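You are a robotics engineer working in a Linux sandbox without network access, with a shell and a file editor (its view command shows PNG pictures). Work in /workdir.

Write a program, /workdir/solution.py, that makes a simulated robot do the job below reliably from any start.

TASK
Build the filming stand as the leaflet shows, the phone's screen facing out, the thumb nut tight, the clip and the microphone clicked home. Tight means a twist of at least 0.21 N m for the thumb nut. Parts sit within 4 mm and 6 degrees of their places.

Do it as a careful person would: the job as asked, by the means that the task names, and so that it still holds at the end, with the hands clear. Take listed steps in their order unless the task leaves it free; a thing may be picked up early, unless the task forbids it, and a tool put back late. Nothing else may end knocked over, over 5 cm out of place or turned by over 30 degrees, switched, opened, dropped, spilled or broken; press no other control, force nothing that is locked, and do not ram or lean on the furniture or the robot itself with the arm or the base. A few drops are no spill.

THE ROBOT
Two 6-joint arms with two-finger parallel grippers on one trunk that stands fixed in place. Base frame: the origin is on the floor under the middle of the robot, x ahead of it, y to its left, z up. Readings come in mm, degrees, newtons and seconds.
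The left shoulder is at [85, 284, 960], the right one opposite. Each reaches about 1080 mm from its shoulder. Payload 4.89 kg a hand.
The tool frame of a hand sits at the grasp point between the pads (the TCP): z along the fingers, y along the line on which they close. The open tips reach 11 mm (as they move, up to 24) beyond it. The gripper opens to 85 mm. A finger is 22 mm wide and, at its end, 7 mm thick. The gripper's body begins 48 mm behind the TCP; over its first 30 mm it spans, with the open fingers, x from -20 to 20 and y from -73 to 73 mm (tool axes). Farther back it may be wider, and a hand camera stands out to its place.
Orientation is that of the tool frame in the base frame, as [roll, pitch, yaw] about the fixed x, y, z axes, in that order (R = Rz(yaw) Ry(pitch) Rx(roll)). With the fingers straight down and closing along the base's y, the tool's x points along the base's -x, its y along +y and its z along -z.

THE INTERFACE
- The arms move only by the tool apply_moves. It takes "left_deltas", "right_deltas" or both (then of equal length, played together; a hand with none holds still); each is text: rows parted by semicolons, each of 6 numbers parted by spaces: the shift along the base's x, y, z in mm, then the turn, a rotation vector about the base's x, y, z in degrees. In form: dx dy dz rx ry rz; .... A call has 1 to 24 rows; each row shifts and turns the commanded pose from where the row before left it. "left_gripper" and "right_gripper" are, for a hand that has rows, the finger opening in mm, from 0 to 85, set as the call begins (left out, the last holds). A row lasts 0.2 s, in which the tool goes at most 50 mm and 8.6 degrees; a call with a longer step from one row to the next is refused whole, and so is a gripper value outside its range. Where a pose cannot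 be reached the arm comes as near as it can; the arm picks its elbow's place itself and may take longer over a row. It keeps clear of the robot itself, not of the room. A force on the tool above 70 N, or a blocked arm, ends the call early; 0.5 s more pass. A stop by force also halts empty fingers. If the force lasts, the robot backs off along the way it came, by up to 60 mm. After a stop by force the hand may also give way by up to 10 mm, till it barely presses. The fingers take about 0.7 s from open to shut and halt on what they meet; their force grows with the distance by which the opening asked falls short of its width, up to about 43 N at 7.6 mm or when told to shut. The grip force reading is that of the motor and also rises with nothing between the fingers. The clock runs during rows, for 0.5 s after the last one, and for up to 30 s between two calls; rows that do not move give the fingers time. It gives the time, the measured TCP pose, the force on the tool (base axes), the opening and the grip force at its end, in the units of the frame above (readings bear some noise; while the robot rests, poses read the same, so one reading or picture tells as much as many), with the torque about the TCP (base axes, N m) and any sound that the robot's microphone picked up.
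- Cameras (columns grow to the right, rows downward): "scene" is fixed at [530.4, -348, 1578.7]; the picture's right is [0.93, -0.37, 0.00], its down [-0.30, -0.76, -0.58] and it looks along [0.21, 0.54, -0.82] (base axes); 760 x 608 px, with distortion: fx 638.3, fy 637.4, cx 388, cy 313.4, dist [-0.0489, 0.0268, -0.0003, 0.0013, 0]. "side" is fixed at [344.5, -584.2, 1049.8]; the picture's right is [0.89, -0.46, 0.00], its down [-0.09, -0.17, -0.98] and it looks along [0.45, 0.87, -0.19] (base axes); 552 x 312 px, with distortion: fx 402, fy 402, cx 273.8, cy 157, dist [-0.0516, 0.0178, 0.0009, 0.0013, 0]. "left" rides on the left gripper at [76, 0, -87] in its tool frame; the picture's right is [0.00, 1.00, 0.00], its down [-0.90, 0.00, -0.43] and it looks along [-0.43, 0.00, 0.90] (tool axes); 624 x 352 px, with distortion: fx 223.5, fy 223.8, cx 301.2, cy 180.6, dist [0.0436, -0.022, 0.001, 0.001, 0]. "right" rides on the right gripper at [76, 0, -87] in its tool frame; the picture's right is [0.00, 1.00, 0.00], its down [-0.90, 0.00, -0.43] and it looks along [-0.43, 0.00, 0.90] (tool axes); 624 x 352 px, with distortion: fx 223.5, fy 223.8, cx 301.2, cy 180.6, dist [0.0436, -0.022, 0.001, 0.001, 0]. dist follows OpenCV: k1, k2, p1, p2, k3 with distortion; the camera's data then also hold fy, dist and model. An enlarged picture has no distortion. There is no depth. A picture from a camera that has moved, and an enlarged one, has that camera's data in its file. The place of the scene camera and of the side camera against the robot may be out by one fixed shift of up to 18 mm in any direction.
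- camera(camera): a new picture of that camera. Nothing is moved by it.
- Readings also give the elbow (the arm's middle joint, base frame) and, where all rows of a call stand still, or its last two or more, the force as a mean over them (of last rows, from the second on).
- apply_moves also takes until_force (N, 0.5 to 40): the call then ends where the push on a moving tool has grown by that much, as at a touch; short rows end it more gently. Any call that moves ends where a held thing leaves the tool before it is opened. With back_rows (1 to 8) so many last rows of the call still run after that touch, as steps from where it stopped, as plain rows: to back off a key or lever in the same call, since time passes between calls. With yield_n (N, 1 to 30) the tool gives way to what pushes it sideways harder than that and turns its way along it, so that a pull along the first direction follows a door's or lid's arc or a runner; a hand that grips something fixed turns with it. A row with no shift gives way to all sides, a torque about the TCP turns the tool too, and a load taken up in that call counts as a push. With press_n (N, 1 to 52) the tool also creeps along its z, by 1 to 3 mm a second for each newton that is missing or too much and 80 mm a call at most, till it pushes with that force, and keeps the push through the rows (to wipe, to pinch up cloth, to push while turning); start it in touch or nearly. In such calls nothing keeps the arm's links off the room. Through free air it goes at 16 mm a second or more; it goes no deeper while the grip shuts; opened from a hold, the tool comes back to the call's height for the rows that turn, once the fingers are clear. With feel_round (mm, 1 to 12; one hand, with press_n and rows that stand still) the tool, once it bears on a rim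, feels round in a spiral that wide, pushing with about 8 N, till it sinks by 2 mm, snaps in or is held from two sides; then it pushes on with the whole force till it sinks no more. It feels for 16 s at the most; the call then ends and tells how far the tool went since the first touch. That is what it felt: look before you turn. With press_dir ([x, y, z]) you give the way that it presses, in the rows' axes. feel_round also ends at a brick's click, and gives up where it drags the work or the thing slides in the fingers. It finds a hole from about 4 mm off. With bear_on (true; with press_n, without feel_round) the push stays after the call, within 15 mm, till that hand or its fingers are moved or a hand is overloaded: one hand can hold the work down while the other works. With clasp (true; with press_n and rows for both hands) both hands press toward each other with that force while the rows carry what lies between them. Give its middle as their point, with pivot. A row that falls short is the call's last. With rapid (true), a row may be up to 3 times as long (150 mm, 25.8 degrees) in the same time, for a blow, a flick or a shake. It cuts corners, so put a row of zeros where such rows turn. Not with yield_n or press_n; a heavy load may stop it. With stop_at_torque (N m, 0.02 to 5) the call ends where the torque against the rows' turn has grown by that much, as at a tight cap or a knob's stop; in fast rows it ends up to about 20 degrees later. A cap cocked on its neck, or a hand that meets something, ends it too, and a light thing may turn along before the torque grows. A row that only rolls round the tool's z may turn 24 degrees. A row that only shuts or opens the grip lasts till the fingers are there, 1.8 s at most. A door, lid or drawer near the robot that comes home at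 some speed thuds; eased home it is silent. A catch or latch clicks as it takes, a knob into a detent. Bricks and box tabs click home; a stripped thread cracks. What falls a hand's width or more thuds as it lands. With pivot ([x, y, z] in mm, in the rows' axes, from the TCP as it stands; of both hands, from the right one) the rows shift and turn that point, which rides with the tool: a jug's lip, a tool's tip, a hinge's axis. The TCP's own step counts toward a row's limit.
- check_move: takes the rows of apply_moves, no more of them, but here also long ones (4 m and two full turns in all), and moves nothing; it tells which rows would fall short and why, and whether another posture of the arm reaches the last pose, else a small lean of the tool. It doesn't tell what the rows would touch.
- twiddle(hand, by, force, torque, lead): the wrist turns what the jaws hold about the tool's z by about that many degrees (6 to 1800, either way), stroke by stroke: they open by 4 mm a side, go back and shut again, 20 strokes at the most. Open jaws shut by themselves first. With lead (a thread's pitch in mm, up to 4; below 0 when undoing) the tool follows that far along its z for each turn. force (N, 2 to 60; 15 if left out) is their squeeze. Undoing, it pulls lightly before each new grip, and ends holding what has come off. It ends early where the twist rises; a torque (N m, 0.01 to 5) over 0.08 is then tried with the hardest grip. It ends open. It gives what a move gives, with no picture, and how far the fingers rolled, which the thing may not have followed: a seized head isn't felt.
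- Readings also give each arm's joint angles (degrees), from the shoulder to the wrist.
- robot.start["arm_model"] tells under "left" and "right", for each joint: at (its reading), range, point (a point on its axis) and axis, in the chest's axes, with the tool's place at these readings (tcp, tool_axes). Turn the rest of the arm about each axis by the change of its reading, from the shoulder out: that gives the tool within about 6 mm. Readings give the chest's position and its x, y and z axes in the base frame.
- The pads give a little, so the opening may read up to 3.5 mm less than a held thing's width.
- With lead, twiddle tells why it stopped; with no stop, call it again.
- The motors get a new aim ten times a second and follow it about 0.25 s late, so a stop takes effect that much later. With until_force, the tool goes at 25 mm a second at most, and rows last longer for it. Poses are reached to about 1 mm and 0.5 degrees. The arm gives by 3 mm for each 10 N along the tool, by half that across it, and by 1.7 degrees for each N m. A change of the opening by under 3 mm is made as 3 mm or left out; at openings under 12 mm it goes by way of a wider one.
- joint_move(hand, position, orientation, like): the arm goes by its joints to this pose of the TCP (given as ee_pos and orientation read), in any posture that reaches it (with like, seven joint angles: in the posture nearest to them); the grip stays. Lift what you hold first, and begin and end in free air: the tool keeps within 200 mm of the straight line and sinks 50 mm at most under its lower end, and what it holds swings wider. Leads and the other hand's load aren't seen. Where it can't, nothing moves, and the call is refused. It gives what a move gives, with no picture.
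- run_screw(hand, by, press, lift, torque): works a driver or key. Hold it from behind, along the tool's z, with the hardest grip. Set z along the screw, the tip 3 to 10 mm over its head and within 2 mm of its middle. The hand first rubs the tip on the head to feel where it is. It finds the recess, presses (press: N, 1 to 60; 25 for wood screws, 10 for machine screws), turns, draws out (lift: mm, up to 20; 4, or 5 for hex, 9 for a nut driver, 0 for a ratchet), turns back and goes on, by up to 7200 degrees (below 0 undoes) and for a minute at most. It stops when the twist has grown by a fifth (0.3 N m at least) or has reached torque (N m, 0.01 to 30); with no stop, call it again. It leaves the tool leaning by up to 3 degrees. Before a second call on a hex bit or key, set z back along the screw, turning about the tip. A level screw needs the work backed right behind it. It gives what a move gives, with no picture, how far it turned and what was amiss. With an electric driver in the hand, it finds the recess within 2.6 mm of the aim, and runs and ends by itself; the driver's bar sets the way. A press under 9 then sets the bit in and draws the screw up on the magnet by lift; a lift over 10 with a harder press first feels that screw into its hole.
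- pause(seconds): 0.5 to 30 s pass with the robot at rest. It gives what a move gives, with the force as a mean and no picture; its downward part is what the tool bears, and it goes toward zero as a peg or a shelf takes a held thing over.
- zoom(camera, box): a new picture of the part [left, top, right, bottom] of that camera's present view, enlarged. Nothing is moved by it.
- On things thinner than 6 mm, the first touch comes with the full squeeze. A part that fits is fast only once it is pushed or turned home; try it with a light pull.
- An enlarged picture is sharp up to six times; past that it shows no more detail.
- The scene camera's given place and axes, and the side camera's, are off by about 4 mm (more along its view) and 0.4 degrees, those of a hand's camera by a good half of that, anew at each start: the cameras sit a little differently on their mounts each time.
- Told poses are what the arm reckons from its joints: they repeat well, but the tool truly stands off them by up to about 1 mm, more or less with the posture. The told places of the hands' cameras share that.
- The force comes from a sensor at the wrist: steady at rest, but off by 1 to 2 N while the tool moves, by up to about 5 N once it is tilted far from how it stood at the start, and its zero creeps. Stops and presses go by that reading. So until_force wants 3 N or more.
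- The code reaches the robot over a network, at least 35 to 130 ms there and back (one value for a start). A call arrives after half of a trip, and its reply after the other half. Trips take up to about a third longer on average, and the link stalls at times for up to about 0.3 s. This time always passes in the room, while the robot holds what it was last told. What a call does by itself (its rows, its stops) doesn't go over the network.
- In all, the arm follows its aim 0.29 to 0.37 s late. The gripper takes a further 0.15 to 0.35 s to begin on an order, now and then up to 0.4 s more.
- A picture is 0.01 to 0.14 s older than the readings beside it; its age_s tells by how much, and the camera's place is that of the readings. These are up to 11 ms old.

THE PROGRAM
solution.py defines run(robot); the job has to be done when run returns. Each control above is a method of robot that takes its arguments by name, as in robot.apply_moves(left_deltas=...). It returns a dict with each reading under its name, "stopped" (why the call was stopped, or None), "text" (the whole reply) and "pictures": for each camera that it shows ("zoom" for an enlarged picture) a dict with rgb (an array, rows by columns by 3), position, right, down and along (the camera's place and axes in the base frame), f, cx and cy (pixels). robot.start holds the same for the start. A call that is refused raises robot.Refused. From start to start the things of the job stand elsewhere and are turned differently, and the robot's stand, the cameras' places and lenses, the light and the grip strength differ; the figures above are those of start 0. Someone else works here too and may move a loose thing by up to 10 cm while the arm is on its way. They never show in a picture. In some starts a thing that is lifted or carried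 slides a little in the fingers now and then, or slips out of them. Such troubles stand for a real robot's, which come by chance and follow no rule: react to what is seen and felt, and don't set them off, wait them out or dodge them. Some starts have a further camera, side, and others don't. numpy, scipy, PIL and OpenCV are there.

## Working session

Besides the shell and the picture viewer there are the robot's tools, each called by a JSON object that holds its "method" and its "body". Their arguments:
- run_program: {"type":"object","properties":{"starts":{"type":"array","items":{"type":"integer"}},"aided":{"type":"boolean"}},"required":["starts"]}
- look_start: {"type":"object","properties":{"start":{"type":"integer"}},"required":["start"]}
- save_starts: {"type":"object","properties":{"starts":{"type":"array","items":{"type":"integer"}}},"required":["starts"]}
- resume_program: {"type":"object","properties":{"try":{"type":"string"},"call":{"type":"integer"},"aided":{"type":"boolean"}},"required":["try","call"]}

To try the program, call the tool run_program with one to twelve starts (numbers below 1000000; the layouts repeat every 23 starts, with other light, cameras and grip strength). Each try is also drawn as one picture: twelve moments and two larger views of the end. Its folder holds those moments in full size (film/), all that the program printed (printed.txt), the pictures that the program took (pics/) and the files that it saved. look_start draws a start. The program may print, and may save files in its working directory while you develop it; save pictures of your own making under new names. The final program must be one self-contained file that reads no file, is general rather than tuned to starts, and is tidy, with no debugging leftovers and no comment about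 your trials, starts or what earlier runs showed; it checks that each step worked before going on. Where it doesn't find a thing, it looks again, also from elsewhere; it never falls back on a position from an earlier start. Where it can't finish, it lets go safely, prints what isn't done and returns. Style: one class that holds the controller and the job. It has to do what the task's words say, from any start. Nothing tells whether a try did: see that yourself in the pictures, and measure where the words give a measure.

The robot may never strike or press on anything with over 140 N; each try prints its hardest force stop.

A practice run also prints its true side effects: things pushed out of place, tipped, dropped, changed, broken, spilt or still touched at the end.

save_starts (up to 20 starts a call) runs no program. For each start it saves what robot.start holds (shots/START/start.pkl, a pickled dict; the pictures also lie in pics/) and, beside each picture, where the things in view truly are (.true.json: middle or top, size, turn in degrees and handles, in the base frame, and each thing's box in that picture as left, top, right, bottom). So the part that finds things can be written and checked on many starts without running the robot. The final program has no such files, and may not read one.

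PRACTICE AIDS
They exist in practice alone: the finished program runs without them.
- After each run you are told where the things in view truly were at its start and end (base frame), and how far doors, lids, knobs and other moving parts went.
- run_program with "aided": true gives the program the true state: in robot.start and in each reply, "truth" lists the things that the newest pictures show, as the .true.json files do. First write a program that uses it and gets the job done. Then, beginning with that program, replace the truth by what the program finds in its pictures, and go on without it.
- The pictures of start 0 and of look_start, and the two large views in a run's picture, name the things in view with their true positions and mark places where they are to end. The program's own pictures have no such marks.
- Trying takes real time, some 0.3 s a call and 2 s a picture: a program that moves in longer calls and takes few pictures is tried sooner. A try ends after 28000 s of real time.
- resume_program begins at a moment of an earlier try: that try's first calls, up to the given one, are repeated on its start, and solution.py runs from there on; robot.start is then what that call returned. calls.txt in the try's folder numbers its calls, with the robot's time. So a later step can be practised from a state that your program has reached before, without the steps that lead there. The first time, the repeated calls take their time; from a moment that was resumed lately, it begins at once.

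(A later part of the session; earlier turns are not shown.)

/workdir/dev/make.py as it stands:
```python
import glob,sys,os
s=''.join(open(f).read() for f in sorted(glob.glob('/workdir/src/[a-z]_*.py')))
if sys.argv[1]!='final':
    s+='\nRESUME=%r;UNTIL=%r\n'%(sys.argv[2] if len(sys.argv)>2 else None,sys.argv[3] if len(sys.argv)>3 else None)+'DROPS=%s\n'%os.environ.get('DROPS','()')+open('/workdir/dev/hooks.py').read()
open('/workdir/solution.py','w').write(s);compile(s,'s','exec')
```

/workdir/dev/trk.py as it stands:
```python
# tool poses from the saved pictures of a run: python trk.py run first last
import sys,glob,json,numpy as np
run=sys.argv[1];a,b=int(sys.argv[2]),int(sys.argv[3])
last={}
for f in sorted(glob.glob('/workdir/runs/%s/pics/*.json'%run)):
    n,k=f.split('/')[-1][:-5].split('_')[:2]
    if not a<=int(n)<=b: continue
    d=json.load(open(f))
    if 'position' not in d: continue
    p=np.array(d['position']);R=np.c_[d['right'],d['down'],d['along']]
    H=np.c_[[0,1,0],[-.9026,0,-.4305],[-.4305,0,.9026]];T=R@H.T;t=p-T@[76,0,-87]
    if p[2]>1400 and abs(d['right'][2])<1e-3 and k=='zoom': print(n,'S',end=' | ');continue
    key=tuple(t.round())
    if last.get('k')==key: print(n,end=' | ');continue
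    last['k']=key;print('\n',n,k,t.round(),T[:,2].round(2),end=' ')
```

```bash
cd /workdir && cut -c1-130 runs/038_start18665/log.txt | grep -v "check\|fit" | head -40; python dev/make.py final && cp solution.py /tmp/final_v2.py && python -m pyflakes solution.py 2>/dev/null; grep -c "" solution.py; grep -n "pickle\|open(" solution.py; python -c "
import random
random.seed(77)
print([23*random.randrange(100,43000)+k for k in (22,2,7,8,11,16,12,4,13,17,3,21)])"
```

```text
   0  537    0 drops ()
 350  538  785 bring phone
 350  538  785  carry <phone right #49 seat>
 365  555  810    pick_up <phone right #49 seat> -> True F [ 0.3 -1.  -0.1] w 7.9/43
 382  598  841   >> apply_moves follow stopped in row 15 (right hand): touch; the commanded pose now lies on the row's line, as fa
 382  598  845    lower -> 0.30 F [0.9 0.3 2. ] w 7.9/43
 391  612  858    offset phone -> [  -0.5    0.4    0.3    0.1   -0.6 -180. ] 
 391  612  858   FAIL secure <phone right #49 seat> -> False 
 391  612  858  FAIL carry -> False 
 391  612  858  carry <phone left #10 seat>
 407  636  891    pick_up <phone left #10 seat> -> True F [-2.2 -0.8  1.3] w 7.9/43
 419  664  910   >> apply_moves follow stopped in row 15 (left hand): touch; the commanded pose now lies on the row's line, as far
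 419  664  913    lower -> 0.49 F [0.3 0.  2.4] w 7.9/43
 424  668  917    offset phone -> [ 0.4  0.2  0.3 -0.4  0.  -0.1] 
 424  668  917 bring clip
 424  670  917  carry <clip right #25 [ 716.7 -216.7]>
 437  690  947    pick_up <clip right #25 [ 716.7 -216.7]> -> True F [ 1.6  0.1 -1.2] w 28.1/43
 437  690  947   put_down <clip right #25 [ 716.7 -216.7]> [ 716.7 -216.7  740. ]
 446  714  963    >> apply_moves follow stopped in row 8 (right hand): touch; the commanded pose now lies on the row's line, as fa
 448  716  969  carry <clip left #27 seat>
 462  734  995    pick_up <clip left #27 seat> -> True F [-1.5 -1.4  0.8] w 28.1/43
 478  766 1018   >> apply_moves follow stopped in row 13 (left hand): touch; the commanded pose now lies on the row's line, as far
 478  766 1021    lower -> 2.00 F [-0.6 -1.   1.5] w 28.1/42
 488  782 1031   >> apply_moves nudge heard: snap
 488  782 1032   ease [-0.8 -1.5 26.7] h 0.2
 496  791 1039    offset clip -> [ 0.1  0.1  0.5  0.2 -0.1  0.5] 
2532
[383248, 493536, 299720, 364788, 293399, 175736, 442923, 720134, 843239, 923789, 360758, 221580]
```

{"method": "run_program", "body": {"starts": [383248,493536,299720,364788,293399,175736,442923,720134,843239,923789,360758,221580]}}

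```text
start 383248: the program ran to its end; ended at 1467 s after 911 calls; force stops 0; side effects: none; picture: runs/039_start383248/film.png
truly, at the start (base frame, mm): filming stand base middle [847.0, 68.0, 775.0], turned 1.0 degrees; power bank middle [654.0, -110.0, 770.0], turned -76.0 degrees; stand pole middle [878.0, 381.0, 812.0], turned -9.0 degrees; cross bar middle [761.0, 264.0, 757.0], turned 174.0 degrees; phone cradle middle [935.0, -142.0, 794.0], turned 77.0 degrees; phone middle [758.0, -137.0, 781.0], turned -104.0 degrees; video light middle [785.0, 464.0, 777.0], turned -35.0 degrees; light battery middle [685.0, 130.0, 768.0], turned 97.0 degrees; warm filter middle [795.0, -146.0, 777.0], turned -104.0 degrees; foam windscreen middle [665.0, 552.0, 763.0], turned 129.0 degrees; thumb nut middle [727.0, 1.0, 748.0], turned 127.0 degrees; phone clip middle [650.0, 41.0, 748.0], turned 147.0 degrees; microphone middle [903.0, 465.0, 752.0], turned 21.0 degrees; door lever middle [289.0, 672.0, 1021.0], turned to -0.0 degrees (shut 0.0, open 40.0); slotted wooden rest middle [777.0, -142.0, 751.0], turned -104.0 degrees; cheese waffle middle [714.0, -311.0, 789.0]
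truly, at the end (base frame, mm): filming stand base middle [856.0, 99.0, 775.0], turned 26.0 degrees; power bank middle [873.0, 66.0, 786.0], turned 26.0 degrees; stand pole middle [844.0, 126.0, 828.0], turned 26.0 degrees; cross bar middle [855.0, 104.0, 893.0], turned 25.0 degrees; phone cradle middle [865.0, 82.0, 942.0], turned 26.0 degrees; phone middle [865.0, 83.0, 947.0], turned 26.0 degrees; video light middle [947.0, 176.0, 924.0], turned 25.0 degrees; light battery middle [941.0, 188.0, 937.0], turned 25.0 degrees; warm filter middle [792.0, 28.0, 772.0], turned -143.0 degrees; foam windscreen middle [665.0, 552.0, 763.0], turned 129.0 degrees; thumb nut middle [844.0, 126.0, 897.0], turned 72.0 degrees; phone clip middle [863.0, 86.0, 992.0], turned 26.0 degrees; microphone middle [948.0, 321.0, 751.0], turned -21.0 degrees; door lever middle [289.0, 672.0, 1021.0], turned to -0.0 degrees (shut 0.0, open 40.0); sausage patty middle [730.0, -507.0, 759.0], turned -90.0 degrees; cheese waffle middle [714.0, -377.0, 789.0]
truly, parts that move: door lever turns from 0 (shut) to 40 (open) degrees: -0 at the start, -0 to -0 on the way, -0 at the end
Stopped: the filter is nowhere to be seen. Not mounted: filter, mic, foam

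start 493536: the program ran to its end; ended at 882 s after 442 calls; force stops 0; side effects: none; picture: runs/039_start493536/film.png
truly, at the start (base frame, mm): filming stand base middle [606.0, -618.0, 775.0], turned -54.0 degrees; power bank middle [240.0, -689.0, 770.0], turned -164.0 degrees; stand pole middle [812.0, -227.0, 812.0], turned 75.0 degrees; cross bar middle [648.0, -419.0, 757.0], turned -46.0 degrees; phone cradle middle [523.0, -813.0, 794.0], turned -159.0 degrees; phone middle [398.0, -666.0, 781.0], turned -153.0 degrees; video light middle [762.0, -361.0, 777.0], turned -126.0 degrees; light battery middle [466.0, -531.0, 768.0], turned 144.0 degrees; warm filter middle [416.0, -700.0, 777.0], turned -153.0 degrees; foam windscreen middle [824.0, -476.0, 763.0], turned 179.0 degrees; thumb nut middle [309.0, -603.0, 748.0], turned -167.0 degrees; phone clip middle [678.0, -309.0, 748.0], turned 0.0 degrees; microphone middle [504.0, -445.0, 752.0], turned -85.0 degrees; cheese waffle middle [214.0, -796.0, 789.0]; door lever middle [609.0, 200.0, 1021.0], turned to -0.0 degrees (shut 0.0, open 40.0); green plate middle [318.0, -948.0, 749.0], turned -135.0 degrees
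truly, at the end (base frame, mm): filming stand base middle [606.0, -618.0, 775.0], turned -54.0 degrees; power bank middle [577.0, -639.0, 786.0], turned -54.0 degrees; stand pole middle [630.0, -600.0, 828.0], turned -54.0 degrees; cross bar middle [610.0, -615.0, 893.0], turned -54.0 degrees; phone cradle middle [591.0, -628.0, 942.0], turned -54.0 degrees; phone middle [591.0, -629.0, 947.0], turned -54.0 degrees; video light middle [698.0, -692.0, 925.0], turned -54.0 degrees; light battery middle [709.0, -684.0, 938.0], turned -54.0 degrees; warm filter middle [681.0, -705.0, 941.0], turned -54.0 degrees; foam windscreen middle [564.0, -508.0, 966.0], turned 152.0 degrees; thumb nut middle [630.0, -600.0, 896.0], turned 13.0 degrees; phone clip middle [594.0, -626.0, 991.0], turned -54.0 degrees; microphone middle [563.0, -508.0, 930.0], turned 32.0 degrees; door middle [404.0, 404.0, 999.0], turned to 0.0 degrees (shut 0.0, open 100.0); slotted wooden rest middle [407.0, -683.0, 751.0], turned -153.0 degrees; door lever middle [609.0, 200.0, 1021.0], turned to -0.0 degrees (shut 0.0, open 40.0)
truly, parts that move: door lever turns from 0 (shut) to 40 (open) degrees: -0 at the start, -0 to -0 on the way, -0 at the end; door turns from 0 (shut) to 100 (open) degrees: 0 at the start, 0 to 0 on the way, 0 at the end

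start 299720: the program ran to its end; ended at 952 s after 465 calls; force stops 0; side effects: none; picture: runs/039_start299720/film.png
truly, at the start (base frame, mm): filming stand base middle [612.0, -630.0, 775.0], turned 162.0 degrees; power bank middle [346.0, -636.0, 770.0], turned 170.0 degrees; stand pole middle [544.0, -435.0, 812.0], turned 137.0 degrees; cross bar middle [656.0, -436.0, 757.0], turned -43.0 degrees; phone cradle middle [494.0, -787.0, 794.0], turned 40.0 degrees; phone middle [389.0, -741.0, 781.0], turned -121.0 degrees; video light middle [729.0, -316.0, 777.0], turned -101.0 degrees; light battery middle [807.0, -441.0, 768.0], turned -38.0 degrees; warm filter middle [422.0, -761.0, 777.0], turned -121.0 degrees; foam windscreen middle [848.0, -390.0, 763.0], turned -110.0 degrees; thumb nut middle [433.0, -539.0, 748.0], turned -17.0 degrees; phone clip middle [510.0, -515.0, 748.0], turned -30.0 degrees; microphone middle [888.0, -233.0, 752.0], turned 178.0 degrees; door lever middle [609.0, 200.0, 1021.0], turned to -0.0 degrees (shut 0.0, open 40.0); green plate middle [318.0, -948.0, 749.0], turned -135.0 degrees; cheese waffle middle [214.0, -796.0, 789.0]
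truly, at the end (base frame, mm): filming stand base middle [612.0, -630.0, 775.0], turned 162.0 degrees; power bank middle [623.0, -596.0, 786.0], turned -18.0 degrees; stand pole middle [602.0, -658.0, 828.0], turned 162.0 degrees; cross bar middle [610.0, -635.0, 893.0], turned 162.0 degrees; phone cradle middle [617.0, -612.0, 942.0], turned 162.0 degrees; phone middle [617.0, -612.0, 947.0], turned 162.0 degrees; video light middle [493.0, -625.0, 924.0], turned 163.0 degrees; light battery middle [489.0, -637.0, 938.0], turned 163.0 degrees; warm filter middle [498.0, -604.0, 940.0], turned 163.0 degrees; foam windscreen middle [710.0, -693.0, 966.0], turned -164.0 degrees; thumb nut middle [602.0, -658.0, 897.0], turned 152.0 degrees; phone clip middle [615.0, -615.0, 991.0], turned 163.0 degrees; microphone middle [710.0, -693.0, 931.0], turned -92.0 degrees; door middle [404.0, 404.0, 999.0], turned to 0.0 degrees (shut 0.0, open 100.0); door lever middle [609.0, 200.0, 1021.0], turned to -0.0 degrees (shut 0.0, open 40.0)
truly, parts that move: door lever turns from 0 (shut) to 40 (open) degrees: -0 at the start, -0 to -0 on the way, -0 at the end; door turns from 0 (shut) to 100 (open) degrees: 0 at the start, 0 to 0 on the way, 0 at the end

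start 364788: the program ran to its end; ended at 1265 s after 728 calls; force stops 0; side effects: none; picture: runs/039_start364788/film.png
truly, at the start (base frame, mm): filming stand base middle [902.0, 109.0, 775.0], turned -91.0 degrees; power bank middle [883.0, -51.0, 770.0], turned -53.0 degrees; stand pole middle [1035.0, 119.0, 812.0], turned -158.0 degrees; cross bar middle [889.0, 260.0, 757.0], turned 0.0 degrees; phone cradle middle [1001.0, -167.0, 794.0], turned 166.0 degrees; phone middle [749.0, -142.0, 781.0], turned -77.0 degrees; video light middle [779.0, 363.0, 777.0], turned 139.0 degrees; light battery middle [1074.0, 487.0, 768.0], turned -167.0 degrees; warm filter middle [786.0, -133.0, 777.0], turned -77.0 degrees; foam windscreen middle [913.0, 484.0, 763.0], turned -54.0 degrees; thumb nut middle [762.0, 19.0, 748.0], turned 2.0 degrees; phone clip middle [697.0, 342.0, 748.0], turned -96.0 degrees; microphone middle [714.0, 481.0, 752.0], turned 155.0 degrees; slotted wooden rest middle [768.0, -138.0, 751.0], turned -77.0 degrees; door lever middle [339.0, 672.0, 1021.0], turned to -0.0 degrees (shut 0.0, open 40.0); cheese waffle middle [764.0, -311.0, 789.0]
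truly, at the end (base frame, mm): filming stand base middle [822.0, 128.0, 775.0], turned -103.0 degrees; power bank middle [787.0, 136.0, 786.0], turned 77.0 degrees; stand pole middle [851.0, 121.0, 828.0], turned 77.0 degrees; cross bar middle [827.0, 126.0, 893.0], turned -103.0 degrees; phone cradle middle [804.0, 132.0, 942.0], turned -103.0 degrees; phone middle [804.0, 132.0, 947.0], turned -103.0 degrees; video light middle [827.0, 9.0, 925.0], turned -102.0 degrees; light battery middle [840.0, 7.0, 938.0], turned 78.0 degrees; warm filter middle [807.0, 13.0, 941.0], turned -102.0 degrees; foam windscreen middle [876.0, 232.0, 966.0], turned -97.0 degrees; thumb nut middle [850.0, 121.0, 897.0], turned 67.0 degrees; phone clip middle [807.0, 130.0, 991.0], turned -102.0 degrees; microphone middle [877.0, 232.0, 931.0], turned -179.0 degrees; door lever middle [339.0, 672.0, 1021.0], turned to -0.0 degrees (shut 0.0, open 40.0); cheese waffle middle [764.0, -377.0, 789.0]; cheese waffle middle [764.0, -311.0, 789.0]
truly, parts that move: door lever turns from 0 (shut) to 40 (open) degrees: -0 at the start, -0 to -0 on the way, -0 at the end

start 293399: the program ran to its end; ended at 1026 s after 520 calls; force stops 0; side effects: none; picture: runs/039_start293399/film.png
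truly, at the start (base frame, mm): filming stand base middle [865.0, 64.0, 775.0], turned -93.0 degrees; power bank middle [1012.0, 110.0, 770.0], turned 81.0 degrees; stand pole middle [797.0, 470.0, 812.0], turned 84.0 degrees; cross bar middle [859.0, 241.0, 757.0], turned 174.0 degrees; phone cradle middle [962.0, -119.0, 794.0], turned -99.0 degrees; phone middle [788.0, -172.0, 781.0], turned -75.0 degrees; video light middle [939.0, 392.0, 777.0], turned -121.0 degrees; light battery middle [859.0, 433.0, 768.0], turned 37.0 degrees; warm filter middle [825.0, -162.0, 777.0], turned -75.0 degrees; foam windscreen middle [717.0, 455.0, 763.0], turned -58.0 degrees; thumb nut middle [1017.0, 27.0, 748.0], turned -176.0 degrees; phone clip middle [757.0, 392.0, 748.0], turned -115.0 degrees; microphone middle [851.0, 348.0, 752.0], turned -84.0 degrees; slotted wooden rest middle [807.0, -167.0, 751.0], turned -75.0 degrees; door lever middle [339.0, 672.0, 1021.0], turned to -0.0 degrees (shut 0.0, open 40.0); cheese waffle middle [764.0, -311.0, 789.0]
truly, at the end (base frame, mm): filming stand base middle [824.0, 84.0, 775.0], turned -105.0 degrees; power bank middle [790.0, 93.0, 786.0], turned 74.0 degrees; stand pole middle [853.0, 76.0, 828.0], turned -105.0 degrees; cross bar middle [829.0, 83.0, 893.0], turned -106.0 degrees; phone cradle middle [806.0, 89.0, 942.0], turned -105.0 degrees; phone middle [807.0, 89.0, 947.0], turned -105.0 degrees; video light middle [824.0, -34.0, 925.0], turned -105.0 degrees; light battery middle [838.0, -38.0, 938.0], turned -105.0 degrees; warm filter middle [804.0, -29.0, 941.0], turned -105.0 degrees; foam windscreen middle [882.0, 185.0, 966.0], turned -136.0 degrees; thumb nut middle [853.0, 76.0, 897.0], turned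 -57.0 degrees; phone clip middle [810.0, 88.0, 991.0], turned -105.0 degrees; microphone middle [883.0, 186.0, 930.0], turned 133.0 degrees; door lever middle [339.0, 672.0, 1021.0], turned to -0.0 degrees (shut 0.0, open 40.0); cheese waffle middle [764.0, -377.0, 789.0]; cheese waffle middle [764.0, -311.0, 789.0]
truly, parts that move: door lever turns from 0 (shut) to 40 (open) degrees: -0 at the start, -0 to -0 on the way, -0 at the end

start 175736: the program ran to its end; ended at 1201 s after 637 calls; force stops 0; side effects: none; picture: runs/039_start175736/film.png
truly, at the start (base frame, mm): filming stand base middle [899.0, 22.0, 775.0], turned -8.0 degrees; power bank middle [682.0, -34.0, 770.0], turned 93.0 degrees; stand pole middle [912.0, 444.0, 812.0], turned -120.0 degrees; cross bar middle [818.0, 198.0, 757.0], turned -5.0 degrees; phone cradle middle [878.0, -178.0, 794.0], turned -72.0 degrees; phone middle [761.0, -200.0, 781.0], turned -96.0 degrees; video light middle [690.0, 469.0, 777.0], turned -85.0 degrees; light battery middle [693.0, 59.0, 768.0], turned -165.0 degrees; warm filter middle [799.0, -204.0, 777.0], turned -96.0 degrees; foam windscreen middle [914.0, 294.0, 763.0], turned -170.0 degrees; thumb nut middle [737.0, -69.0, 748.0], turned 77.0 degrees; phone clip middle [769.0, 311.0, 748.0], turned -178.0 degrees; microphone middle [796.0, 405.0, 752.0], turned 69.0 degrees; door lever middle [289.0, 622.0, 1021.0], turned to -0.0 degrees (shut 0.0, open 40.0); slotted wooden rest middle [781.0, -202.0, 751.0], turned -96.0 degrees; cheese waffle middle [714.0, -361.0, 789.0]
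truly, at the end (base frame, mm): filming stand base middle [838.0, 51.0, 775.0], turned 42.0 degrees; power bank middle [862.0, 25.0, 786.0], turned 43.0 degrees; stand pole middle [818.0, 73.0, 828.0], turned -138.0 degrees; cross bar middle [835.0, 55.0, 893.0], turned 42.0 degrees; phone cradle middle [851.0, 37.0, 942.0], turned 42.0 degrees; phone middle [851.0, 38.0, 947.0], turned 43.0 degrees; video light middle [902.0, 151.0, 925.0], turned 42.0 degrees; light battery middle [893.0, 161.0, 938.0], turned -139.0 degrees; warm filter middle [916.0, 135.0, 941.0], turned 42.0 degrees; foam windscreen middle [734.0, -3.0, 966.0], turned -52.0 degrees; thumb nut middle [819.0, 73.0, 897.0], turned -170.0 degrees; phone clip middle [848.0, 40.0, 991.0], turned 42.0 degrees; microphone middle [734.0, -3.0, 931.0], turned -150.0 degrees; cheese waffle middle [714.0, -427.0, 789.0]; cheese waffle middle [714.0, -361.0, 789.0]; waffle stand middle [715.0, -395.0, 766.0], turned -90.0 degrees
truly, parts that move: door lever turns from 0 (shut) to 40 (open) degrees: -0 at the start, -0 to -0 on the way, -0 at the end

start 442923: the program ran to its end; ended at 1230 s after 633 calls; force stops 0; side effects: none; picture: runs/039_start442923/film.png
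truly, at the start (base frame, mm): filming stand base middle [810.0, 131.0, 775.0], turned -11.0 degrees; power bank middle [725.0, -35.0, 770.0], turned 176.0 degrees; stand pole middle [925.0, 518.0, 812.0], turned 169.0 degrees; cross bar middle [800.0, 267.0, 757.0], turned -2.0 degrees; phone cradle middle [954.0, -46.0, 794.0], turned -108.0 degrees; phone middle [785.0, -174.0, 781.0], turned -58.0 degrees; video light middle [845.0, 479.0, 777.0], turned -107.0 degrees; light battery middle [918.0, 380.0, 768.0], turned 8.0 degrees; warm filter middle [818.0, -154.0, 777.0], turned -58.0 degrees; foam windscreen middle [658.0, 115.0, 763.0], turned 12.0 degrees; thumb nut middle [670.0, 185.0, 748.0], turned -110.0 degrees; phone clip middle [824.0, -11.0, 748.0], turned -25.0 degrees; microphone middle [751.0, 437.0, 752.0], turned 59.0 degrees; door lever middle [289.0, 672.0, 1021.0], turned to -0.0 degrees (shut 0.0, open 40.0); cheese waffle middle [714.0, -311.0, 789.0]; slotted wooden rest middle [802.0, -163.0, 751.0], turned -58.0 degrees
truly, at the end (base frame, mm): filming stand base middle [800.0, 141.0, 775.0], turned 1.0 degrees; power bank middle [801.0, 104.0, 786.0], turned -178.0 degrees; stand pole middle [800.0, 171.0, 828.0], turned -179.0 degrees; cross bar middle [800.0, 146.0, 893.0], turned 1.0 degrees; phone cradle middle [802.0, 122.0, 942.0], turned 1.0 degrees; phone middle [802.0, 123.0, 947.0], turned 1.0 degrees; video light middle [914.0, 175.0, 924.0], turned 1.0 degrees; light battery middle [914.0, 189.0, 937.0], turned -179.0 degrees; warm filter middle [914.0, 154.0, 940.0], turned 1.0 degrees; foam windscreen middle [686.0, 168.0, 967.0], turned -78.0 degrees; thumb nut middle [800.0, 170.0, 897.0], turned 125.0 degrees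; phone clip middle [802.0, 126.0, 992.0], turned 2.0 degrees; microphone middle [686.0, 168.0, 931.0], turned -96.0 degrees; door lever middle [289.0, 672.0, 1021.0], turned to -0.0 degrees (shut 0.0, open 40.0); cheese waffle middle [714.0, -377.0, 789.0]; cheese waffle middle [714.0, -311.0, 789.0]
truly, parts that move: door lever turns from 0 (shut) to 40 (open) degrees: -0 at the start, -0 to -0 on the way, -0 at the end

start 720134: the program ran to its end; ended at 1101 s after 564 calls; force stops 0; side effects: none; picture: runs/039_start720134/film.png
truly, at the start (base frame, mm): filming stand base middle [804.0, 112.0, 775.0], turned 9.0 degrees; power bank middle [730.0, -171.0, 770.0], turned 70.0 degrees; stand pole middle [887.0, 448.0, 812.0], turned -130.0 degrees; cross bar middle [778.0, 273.0, 757.0], turned -6.0 degrees; phone cradle middle [905.0, -201.0, 794.0], turned 180.0 degrees; phone middle [812.0, -67.0, 781.0], turned -80.0 degrees; video light middle [777.0, 491.0, 777.0], turned 1.0 degrees; light battery middle [817.0, 410.0, 768.0], turned 90.0 degrees; warm filter middle [850.0, -60.0, 777.0], turned -80.0 degrees; foam windscreen middle [950.0, 306.0, 763.0], turned 1.0 degrees; thumb nut middle [960.0, -23.0, 748.0], turned 100.0 degrees; phone clip middle [681.0, 40.0, 748.0], turned 90.0 degrees; microphone middle [650.0, 404.0, 752.0], turned -1.0 degrees; door lever middle [289.0, 672.0, 1021.0], turned to -0.0 degrees (shut 0.0, open 40.0); slotted wooden rest middle [832.0, -64.0, 751.0], turned -80.0 degrees; cheese waffle middle [714.0, -311.0, 789.0]
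truly, at the end (base frame, mm): filming stand base middle [786.0, 112.0, 775.0], turned -3.0 degrees; power bank middle [784.0, 76.0, 786.0], turned -3.0 degrees; stand pole middle [787.0, 142.0, 828.0], turned 177.0 degrees; cross bar middle [786.0, 117.0, 893.0], turned -3.0 degrees; phone cradle middle [785.0, 93.0, 942.0], turned -2.0 degrees; phone middle [786.0, 94.0, 947.0], turned -2.0 degrees; video light middle [901.0, 138.0, 925.0], turned -3.0 degrees; light battery middle [902.0, 151.0, 938.0], turned -3.0 degrees; warm filter middle [901.0, 117.0, 941.0], turned 178.0 degrees; foam windscreen middle [674.0, 147.0, 966.0], turned 41.0 degrees; thumb nut middle [787.0, 141.0, 897.0], turned 1.0 degrees; phone clip middle [786.0, 97.0, 991.0], turned -2.0 degrees; microphone middle [674.0, 146.0, 930.0], turned -161.0 degrees; door lever middle [289.0, 672.0, 1021.0], turned to -0.0 degrees (shut 0.0, open 40.0)
truly, parts that move: door lever turns from 0 (shut) to 40 (open) degrees: -0 at the start, -0 to -0 on the way, -0 at the end

start 843239: the program ran to its end; ended at 1224 s after 585 calls; force stops 0; side effects: none; picture: runs/039_start843239/film.png
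truly, at the start (base frame, mm): filming stand base middle [903.0, 94.0, 775.0], turned 32.0 degrees; power bank middle [711.0, -216.0, 770.0], turned -74.0 degrees; stand pole middle [755.0, 553.0, 812.0], turned -31.0 degrees; cross bar middle [793.0, 251.0, 757.0], turned 0.0 degrees; phone cradle middle [894.0, -117.0, 794.0], turned -93.0 degrees; phone middle [779.0, -147.0, 781.0], turned -81.0 degrees; video light middle [787.0, 387.0, 777.0], turned 137.0 degrees; light battery middle [699.0, 89.0, 768.0], turned -80.0 degrees; warm filter middle [817.0, -141.0, 777.0], turned -81.0 degrees; foam windscreen middle [968.0, 447.0, 763.0], turned 22.0 degrees; thumb nut middle [1013.0, -96.0, 748.0], turned -75.0 degrees; phone clip middle [756.0, -40.0, 748.0], turned 159.0 degrees; microphone middle [897.0, 365.0, 752.0], turned 58.0 degrees; door lever middle [289.0, 672.0, 1021.0], turned to -0.0 degrees (shut 0.0, open 40.0); slotted wooden rest middle [799.0, -144.0, 751.0], turned -81.0 degrees; cheese waffle middle [714.0, -311.0, 789.0]
truly, at the end (base frame, mm): filming stand base middle [893.0, 114.0, 775.0], turned 32.0 degrees; power bank middle [913.0, 84.0, 786.0], turned 32.0 degrees; stand pole middle [878.0, 140.0, 828.0], turned -148.0 degrees; cross bar middle [891.0, 119.0, 893.0], turned 31.0 degrees; phone cradle middle [904.0, 99.0, 942.0], turned 32.0 degrees; phone middle [905.0, 99.0, 947.0], turned 31.0 degrees; video light middle [975.0, 201.0, 925.0], turned 32.0 degrees; light battery middle [967.0, 212.0, 938.0], turned -148.0 degrees; warm filter middle [986.0, 184.0, 941.0], turned 32.0 degrees; foam windscreen middle [781.0, 80.0, 966.0], turned -41.0 degrees; thumb nut middle [878.0, 139.0, 897.0], turned 130.0 degrees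; phone clip middle [902.0, 102.0, 991.0], turned 32.0 degrees; microphone middle [781.0, 80.0, 931.0], turned -177.0 degrees; cheese waffle middle [714.0, -377.0, 789.0]; cheese waffle middle [714.0, -311.0, 789.0]; door lever middle [289.0, 672.0, 1021.0], turned to -0.0 degrees (shut 0.0, open 40.0)
truly, parts that move: door lever turns from 0 (shut) to 40 (open) degrees: -0 at the start, -0 to -0 on the way, -0 at the end

start 923789: the program ran to its end; ended at 1455 s after 799 calls; force stops 0; side effects: none; picture: runs/039_start923789/film.png
truly, at the start (base frame, mm): filming stand base middle [891.0, 56.0, 775.0], turned 15.0 degrees; power bank middle [660.0, -38.0, 770.0], turned -58.0 degrees; stand pole middle [722.0, 122.0, 812.0], turned 7.0 degrees; cross bar middle [834.0, 260.0, 757.0], turned -160.0 degrees; phone cradle middle [875.0, -148.0, 794.0], turned -88.0 degrees; phone middle [747.0, -127.0, 781.0], turned -92.0 degrees; video light middle [1035.0, 403.0, 777.0], turned 120.0 degrees; light battery middle [678.0, 417.0, 768.0], turned 139.0 degrees; warm filter middle [785.0, -128.0, 777.0], turned -92.0 degrees; foam windscreen middle [844.0, 443.0, 763.0], turned -37.0 degrees; thumb nut middle [717.0, 50.0, 748.0], turned 98.0 degrees; phone clip middle [659.0, 195.0, 748.0], turned -154.0 degrees; microphone middle [709.0, 530.0, 752.0], turned 130.0 degrees; door lever middle [289.0, 672.0, 1021.0], turned to -0.0 degrees (shut 0.0, open 40.0); slotted wooden rest middle [767.0, -127.0, 751.0], turned -92.0 degrees; cheese waffle middle [714.0, -311.0, 789.0]
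truly, at the end (base frame, mm): filming stand base middle [861.0, 87.0, 775.0], turned 27.0 degrees; power bank middle [878.0, 56.0, 786.0], turned -153.0 degrees; stand pole middle [848.0, 114.0, 828.0], turned 27.0 degrees; cross bar middle [860.0, 92.0, 893.0], turned 26.0 degrees; phone cradle middle [871.0, 71.0, 942.0], turned 26.0 degrees; phone middle [871.0, 71.0, 947.0], turned 26.0 degrees; video light middle [950.0, 166.0, 924.0], turned 27.0 degrees; light battery middle [944.0, 178.0, 937.0], turned 27.0 degrees; warm filter middle [960.0, 147.0, 940.0], turned 27.0 degrees; foam windscreen middle [748.0, 63.0, 967.0], turned 93.0 degrees; thumb nut middle [849.0, 114.0, 897.0], turned -142.0 degrees; phone clip middle [870.0, 74.0, 991.0], turned 27.0 degrees; microphone middle [747.0, 63.0, 931.0], turned 139.0 degrees; cheese waffle middle [714.0, -377.0, 789.0]; cheese waffle middle [714.0, -311.0, 789.0]; sausage patty middle [730.0, -507.0, 759.0], turned -90.0 degrees
truly, parts that move: door lever turns from 0 (shut) to 40 (open) degrees: -0 at the start, -0 to -0 on the way, -0 at the end

start 360758: the program ran to its end; ended at 1150 s after 587 calls; force stops 0; side effects: none; picture: runs/039_start360758/film.png
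truly, at the start (base frame, mm): filming stand base middle [827.0, 43.0, 775.0], turned 69.0 degrees; power bank middle [738.0, -211.0, 770.0], turned -120.0 degrees; stand pole middle [1015.0, 283.0, 812.0], turned 17.0 degrees; cross bar middle [862.0, 198.0, 757.0], turned 1.0 degrees; phone cradle middle [963.0, 5.0, 794.0], turned -92.0 degrees; phone middle [835.0, -160.0, 781.0], turned -87.0 degrees; video light middle [811.0, 302.0, 777.0], turned -134.0 degrees; light battery middle [937.0, 497.0, 768.0], turned 79.0 degrees; warm filter middle [874.0, -158.0, 777.0], turned -87.0 degrees; foam windscreen middle [714.0, 467.0, 763.0], turned -10.0 degrees; thumb nut middle [1016.0, -89.0, 748.0], turned 179.0 degrees; phone clip middle [683.0, -36.0, 748.0], turned 128.0 degrees; microphone middle [894.0, 415.0, 752.0], turned -136.0 degrees; door lever middle [339.0, 622.0, 1021.0], turned to -0.0 degrees (shut 0.0, open 40.0)
truly, at the end (base frame, mm): filming stand base middle [827.0, 52.0, 775.0], turned 69.0 degrees; power bank middle [861.0, 39.0, 786.0], turned 69.0 degrees; stand pole middle [799.0, 63.0, 828.0], turned 69.0 degrees; cross bar middle [822.0, 54.0, 893.0], turned 69.0 degrees; phone cradle middle [844.0, 46.0, 942.0], turned 70.0 degrees; phone middle [845.0, 45.0, 947.0], turned 70.0 degrees; video light middle [838.0, 170.0, 925.0], turned 69.0 degrees; light battery middle [825.0, 174.0, 938.0], turned -111.0 degrees; warm filter middle [857.0, 162.0, 941.0], turned -111.0 degrees; foam windscreen middle [759.0, -43.0, 966.0], turned 159.0 degrees; thumb nut middle [799.0, 63.0, 896.0], turned 127.0 degrees; phone clip middle [841.0, 47.0, 991.0], turned 70.0 degrees; microphone middle [759.0, -44.0, 931.0], turned 140.0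 degrees; cheese waffle middle [764.0, -427.0, 789.0]; cheese waffle middle [764.0, -361.0, 789.0]; waffle stand middle [765.0, -395.0, 766.0], turned -90.0 degrees
truly, parts that move: door lever turns from 0 (shut) to 40 (open) degrees: -0 at the start, -0 to -0 on the way, -0 at the end

start 221580: the program ran to its end; ended at 1142 s after 591 calls; force stops 0; side effects: none; picture: runs/039_start221580/film.png
truly, at the start (base frame, mm): filming stand base middle [886.0, 49.0, 775.0], turned 1.0 degrees; power bank middle [779.0, -184.0, 770.0], turned 2.0 degrees; stand pole middle [771.0, 395.0, 812.0], turned -2.0 degrees; cross bar middle [823.0, 225.0, 757.0], turned 9.0 degrees; phone cradle middle [976.0, -164.0, 794.0], turned -19.0 degrees; phone middle [688.0, -47.0, 781.0], turned -103.0 degrees; video light middle [720.0, 543.0, 777.0], turned -31.0 degrees; light battery middle [932.0, 434.0, 768.0], turned 164.0 degrees; warm filter middle [725.0, -56.0, 777.0], turned -103.0 degrees; foam windscreen middle [882.0, 514.0, 763.0], turned -135.0 degrees; thumb nut middle [709.0, 98.0, 748.0], turned 10.0 degrees; phone clip middle [790.0, 319.0, 748.0], turned 118.0 degrees; microphone middle [949.0, 356.0, 752.0], turned -121.0 degrees; slotted wooden rest middle [707.0, -51.0, 751.0], turned -103.0 degrees; door lever middle [289.0, 672.0, 1021.0], turned to -0.0 degrees (shut 0.0, open 40.0); cheese waffle middle [714.0, -311.0, 789.0]
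truly, at the end (base frame, mm): filming stand base middle [865.0, 79.0, 775.0], turned 12.0 degrees; power bank middle [872.0, 44.0, 786.0], turned 12.0 degrees; stand pole middle [859.0, 108.0, 828.0], turned 12.0 degrees; cross bar middle [864.0, 84.0, 893.0], turned 13.0 degrees; phone cradle middle [870.0, 60.0, 942.0], turned 13.0 degrees; phone middle [870.0, 61.0, 947.0], turned 13.0 degrees; video light middle [970.0, 134.0, 924.0], turned 13.0 degrees; light battery middle [966.0, 147.0, 938.0], turned 13.0 degrees; warm filter middle [974.0, 114.0, 940.0], turned -167.0 degrees; foam windscreen middle [748.0, 83.0, 966.0], turned 117.0 degrees; thumb nut middle [859.0, 108.0, 897.0], turned -160.0 degrees; phone clip middle [869.0, 64.0, 991.0], turned 13.0 degrees; microphone middle [748.0, 83.0, 931.0], turned -168.0 degrees; door lever middle [289.0, 672.0, 1021.0], turned to -0.0 degrees (shut 0.0, open 40.0)
truly, parts that move: door lever turns from 0 (shut) to 40 (open) degrees: -0 at the start, -0 to -0 on the way, -0 at the end
```

```bash
cd /workdir; cmp solution.py /tmp/final_v2.py && echo same; for r in runs/039*; do echo "$r: $(cat $r/printed.txt | tr '\n' ' ')"; done; python dev/trk.py 039_start383248 500 1100 | cut -c1-100 | head -70
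```

```text
same
runs/039_start175736: 
runs/039_start221580: 
runs/039_start293399: 
runs/039_start299720: 
runs/039_start360758: 
runs/039_start364788: 
runs/039_start383248: Stopped: the filter is nowhere to be seen. Not mounted: filter, mic, foam 
runs/039_start442923: 
runs/039_start493536: 
runs/039_start720134: 
runs/039_start843239: 
runs/039_start923789: 

 502 zoom [ 949.  168. 1031.] [ 0.21 -0.44 -0.87] 
 503 zoom [ 742.  -12. 1048.] [ 0.63  0.62 -0.46] 504 S | 
 508 zoom [ 937.  196. 1000.] [ 0.21 -0.45 -0.87] 
 509 zoom [ 742.  -13. 1048.] [ 0.63  0.62 -0.46] 510 S | 
 516 zoom [ 927.  217. 1007.] [ 0.2  -0.46 -0.86] 
 517 zoom [ 742.  -12. 1048.] [ 0.63  0.63 -0.46] 518 S | 
 522 zoom [ 797. -110.  861.] [-0.05 -0.5  -0.86] 
 523 zoom [ 634. -100. 1028.] [ 0.88  0.45 -0.17] 524 S | 
 525 zoom [ 797. -110.  861.] [-0.05 -0.5  -0.86] 526 S | 
 538 zoom [720. -60. 932.] [ 0.52  0.14 -0.84] 539 | 540 | 541 | 
 543 zoom [ 832. -170.  932.] [ 0.14  0.52 -0.84] 
 544 zoom [ 831. -170.  932.] [ 0.14  0.52 -0.84] 545 | 546 | 547 S | 548 S | 549 S | 550 S | 
 551 zoom [ 832. -170.  932.] [ 0.14  0.52 -0.84] 552 S | 
 554 zoom [ 555. -215.  926.] [ 0.27  0.46 -0.84] 
 556 zoom [850. 387. 917.] [-0.22  0.   -0.98] 557 | 
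 558 zoom [850. 388. 917.] [-0.21  0.   -0.98] 559 | 560 S | 561 S | 562 S | 563 S | 
 564 zoom [ 555. -215.  926.] [ 0.27  0.46 -0.84] 565 S | 
 567 zoom [ 755. -257.  895.] [ 0.14  0.52 -0.84] 
 569 zoom [666. 148. 933.] [ 0.52 -0.14 -0.85] 570 | 571 | 
 572 zoom [667. 148. 933.] [ 0.51 -0.14 -0.85] 573 S | 574 S | 575 S | 576 S | 577 | 
 579 zoom [ 741. -513.  910.] [ 0.21  0.21 -0.95] 
 581 zoom [ 746. -245.  887.] [ 0.38  0.38 -0.84] 
 582 zoom [ 745. -245.  887.] [ 0.38  0.38 -0.84] 
 583 zoom [ 746. -245.  887.] [ 0.38  0.38 -0.84] 
 584 zoom [ 745. -245.  887.] [ 0.38  0.38 -0.84] 585 S | 586 S | 587 S | 588 S | 
 589 zoom [667. 148. 933.] [ 0.51 -0.14 -0.85] 
 592 zoom [ 691. -439.  909.] [ 0.26  0.15 -0.95] 
 594 zoom [664. 355. 827.] [ 0.87  0.21 -0.45] 595 | 596 | 597 | 598 S | 599 S | 600 S | 601 S | 
 602 zoom [ 691. -439.  909.] [ 0.26  0.15 -0.95] 603 S | 
 605 zoom [ 771. -492.  888.] [-0.13  0.52 -0.84] 
 607 zoom [758.  90. 980.] [ 0.34  0.13 -0.93] 608 | 
 609 zoom [758.  89. 980.] [ 0.34  0.13 -0.93] 
 610 zoom [758.  90. 980.] [ 0.34  0.13 -0.93] 611 S | 612 S | 613 S | 614 S | 615 | 
 616 zoom [ 772. -492.  888.] [-0.13  0.52 -0.84] 617 S | 
 619 zoom [ 625. -181.  842.] [ 0.89  0.02 -0.45] 
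 632 zoom [580. -48. 887.] [ 0.54  0.01 -0.84] 633 | 634 | 635 | 
 637 zoom [ 683. -152.  887.] [ 0.01  0.54 -0.84] 638 | 639 | 640 | 641 S | 642 S | 643 S | 644 S | 
 645 zoom [758.  90. 980.] [ 0.34  0.13 -0.93] 
 646 zoom [ 683. -152.  887.] [ 0.01  0.54 -0.84] 647 S | 
 649 zoom [642.  47. 830.] [ 0.89 -0.02 -0.45] 
 651 zoom [665. 313. 920.] [ 0.64  0.39 -0.66] 652 | 653 | 654 | 655 S | 656 S | 657 S | 658 S | 
 660 zoom [ 867. -713.  888.] [ 0.47  0.27 -0.84] 
 662 zoom [758.  90. 980.] [ 0.34  0.13 -0.93] 663 | 664 | 665 | 666 S | 667 S | 668 S | 669 S | 670
 672 zoom [ 621. -155.  908.] [ 0.27  0.47 -0.84] 
 674 zoom [ 786. -133.  982.] [ 0.16 -0.27 -0.95] 675 | 676 | 677 | 678 S | 679 S | 680 S | 681 S | 
 686 zoom [ 554. -114.  881.] [ 0.78  0.1  -0.61] 
 688 zoom [803. 341. 914.] [ 0.09  0.3  -0.95] 689 | 690 | 691 | 692 S | 693 S | 694 S | 695 S | 
 696 zoom [ 554. -114.  882.] [ 0.78  0.1  -0.61] 697 S | 
 699 zoom [641. 133. 931.] [-0.26 -0.14 -0.96] 
 701 zoom [667. 149. 932.] [ 0.52 -0.14 -0.84] 702 | 703 | 704 | 705 S | 706 S | 707 S | 708 S | 709
 711 zoom [ 644. -419.  853.] [ 0.73 -0.3  -0.61] 
 713 zoom [ 715. -172.  887.] [ 0.54  0.   -0.84] 714 | 
 715 zoom [ 715. -173.  887.] [ 0.54  0.   -0.84] 716 | 717 S | 718 S | 719 S | 720 S | 
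 721 zoom [667. 149. 932.] [ 0.52 -0.14 -0.84] 
 723 zoom [ 738. -615.  888.] [ 0.52 -0.14 -0.84] 
 727 zoom [667. 149. 932.] [ 0.52 -0.14 -0.84] 
 728 zoom [611. -65. 801.] [ 0.69 -0.17 -0.7 ] 729 S | 
 730 zoom [611. -65. 802.] [ 0.69 -0.17 -0.7 ] 731 S | 
 744 zoom [667. 149. 932.] [ 0.52 -0.14 -0.84] 
 745 zoom [611. -65. 801.] [ 0.69 -0.17 -0.7 ] 746 S | 747 | 748 S | 
 750 zoom [ 648. -143.  863.] [ 0.75 -0.02 -0.66] 751 | 752 | 753 | 
 755 zoom [ 779. -246.  887.] [-0.    0.54 -0.84] 
 756 zoom [ 779. -246.  886.] [-0.    0.54 -0.84] 757 | 758 | 759 S | 760 S | 761 S | 762 S | 
 763 zoom [667. 149. 932.] [ 0.52 -0.14 -0.84] 
 764 zoom [ 779. -245.  887.] [-0.    0.54 -0.84] 765 S | 
 767 zoom [586. -68. 862.] [ 0.78  0.11 -0.61] 
 769 zoom [ 501. -137.  896.] [ 0.78  0.11 -0.61] 770 | 771 | 772 | 
 774 zoom [639. -74. 912.] [ 0.31 -0.08 -0.95] 775 | 776 | 777 | 778 S | 779 S | 780 S | 781 S | 
 782 zoom [667. 149. 932.] [ 0.52 -0.14 -0.84] 
```

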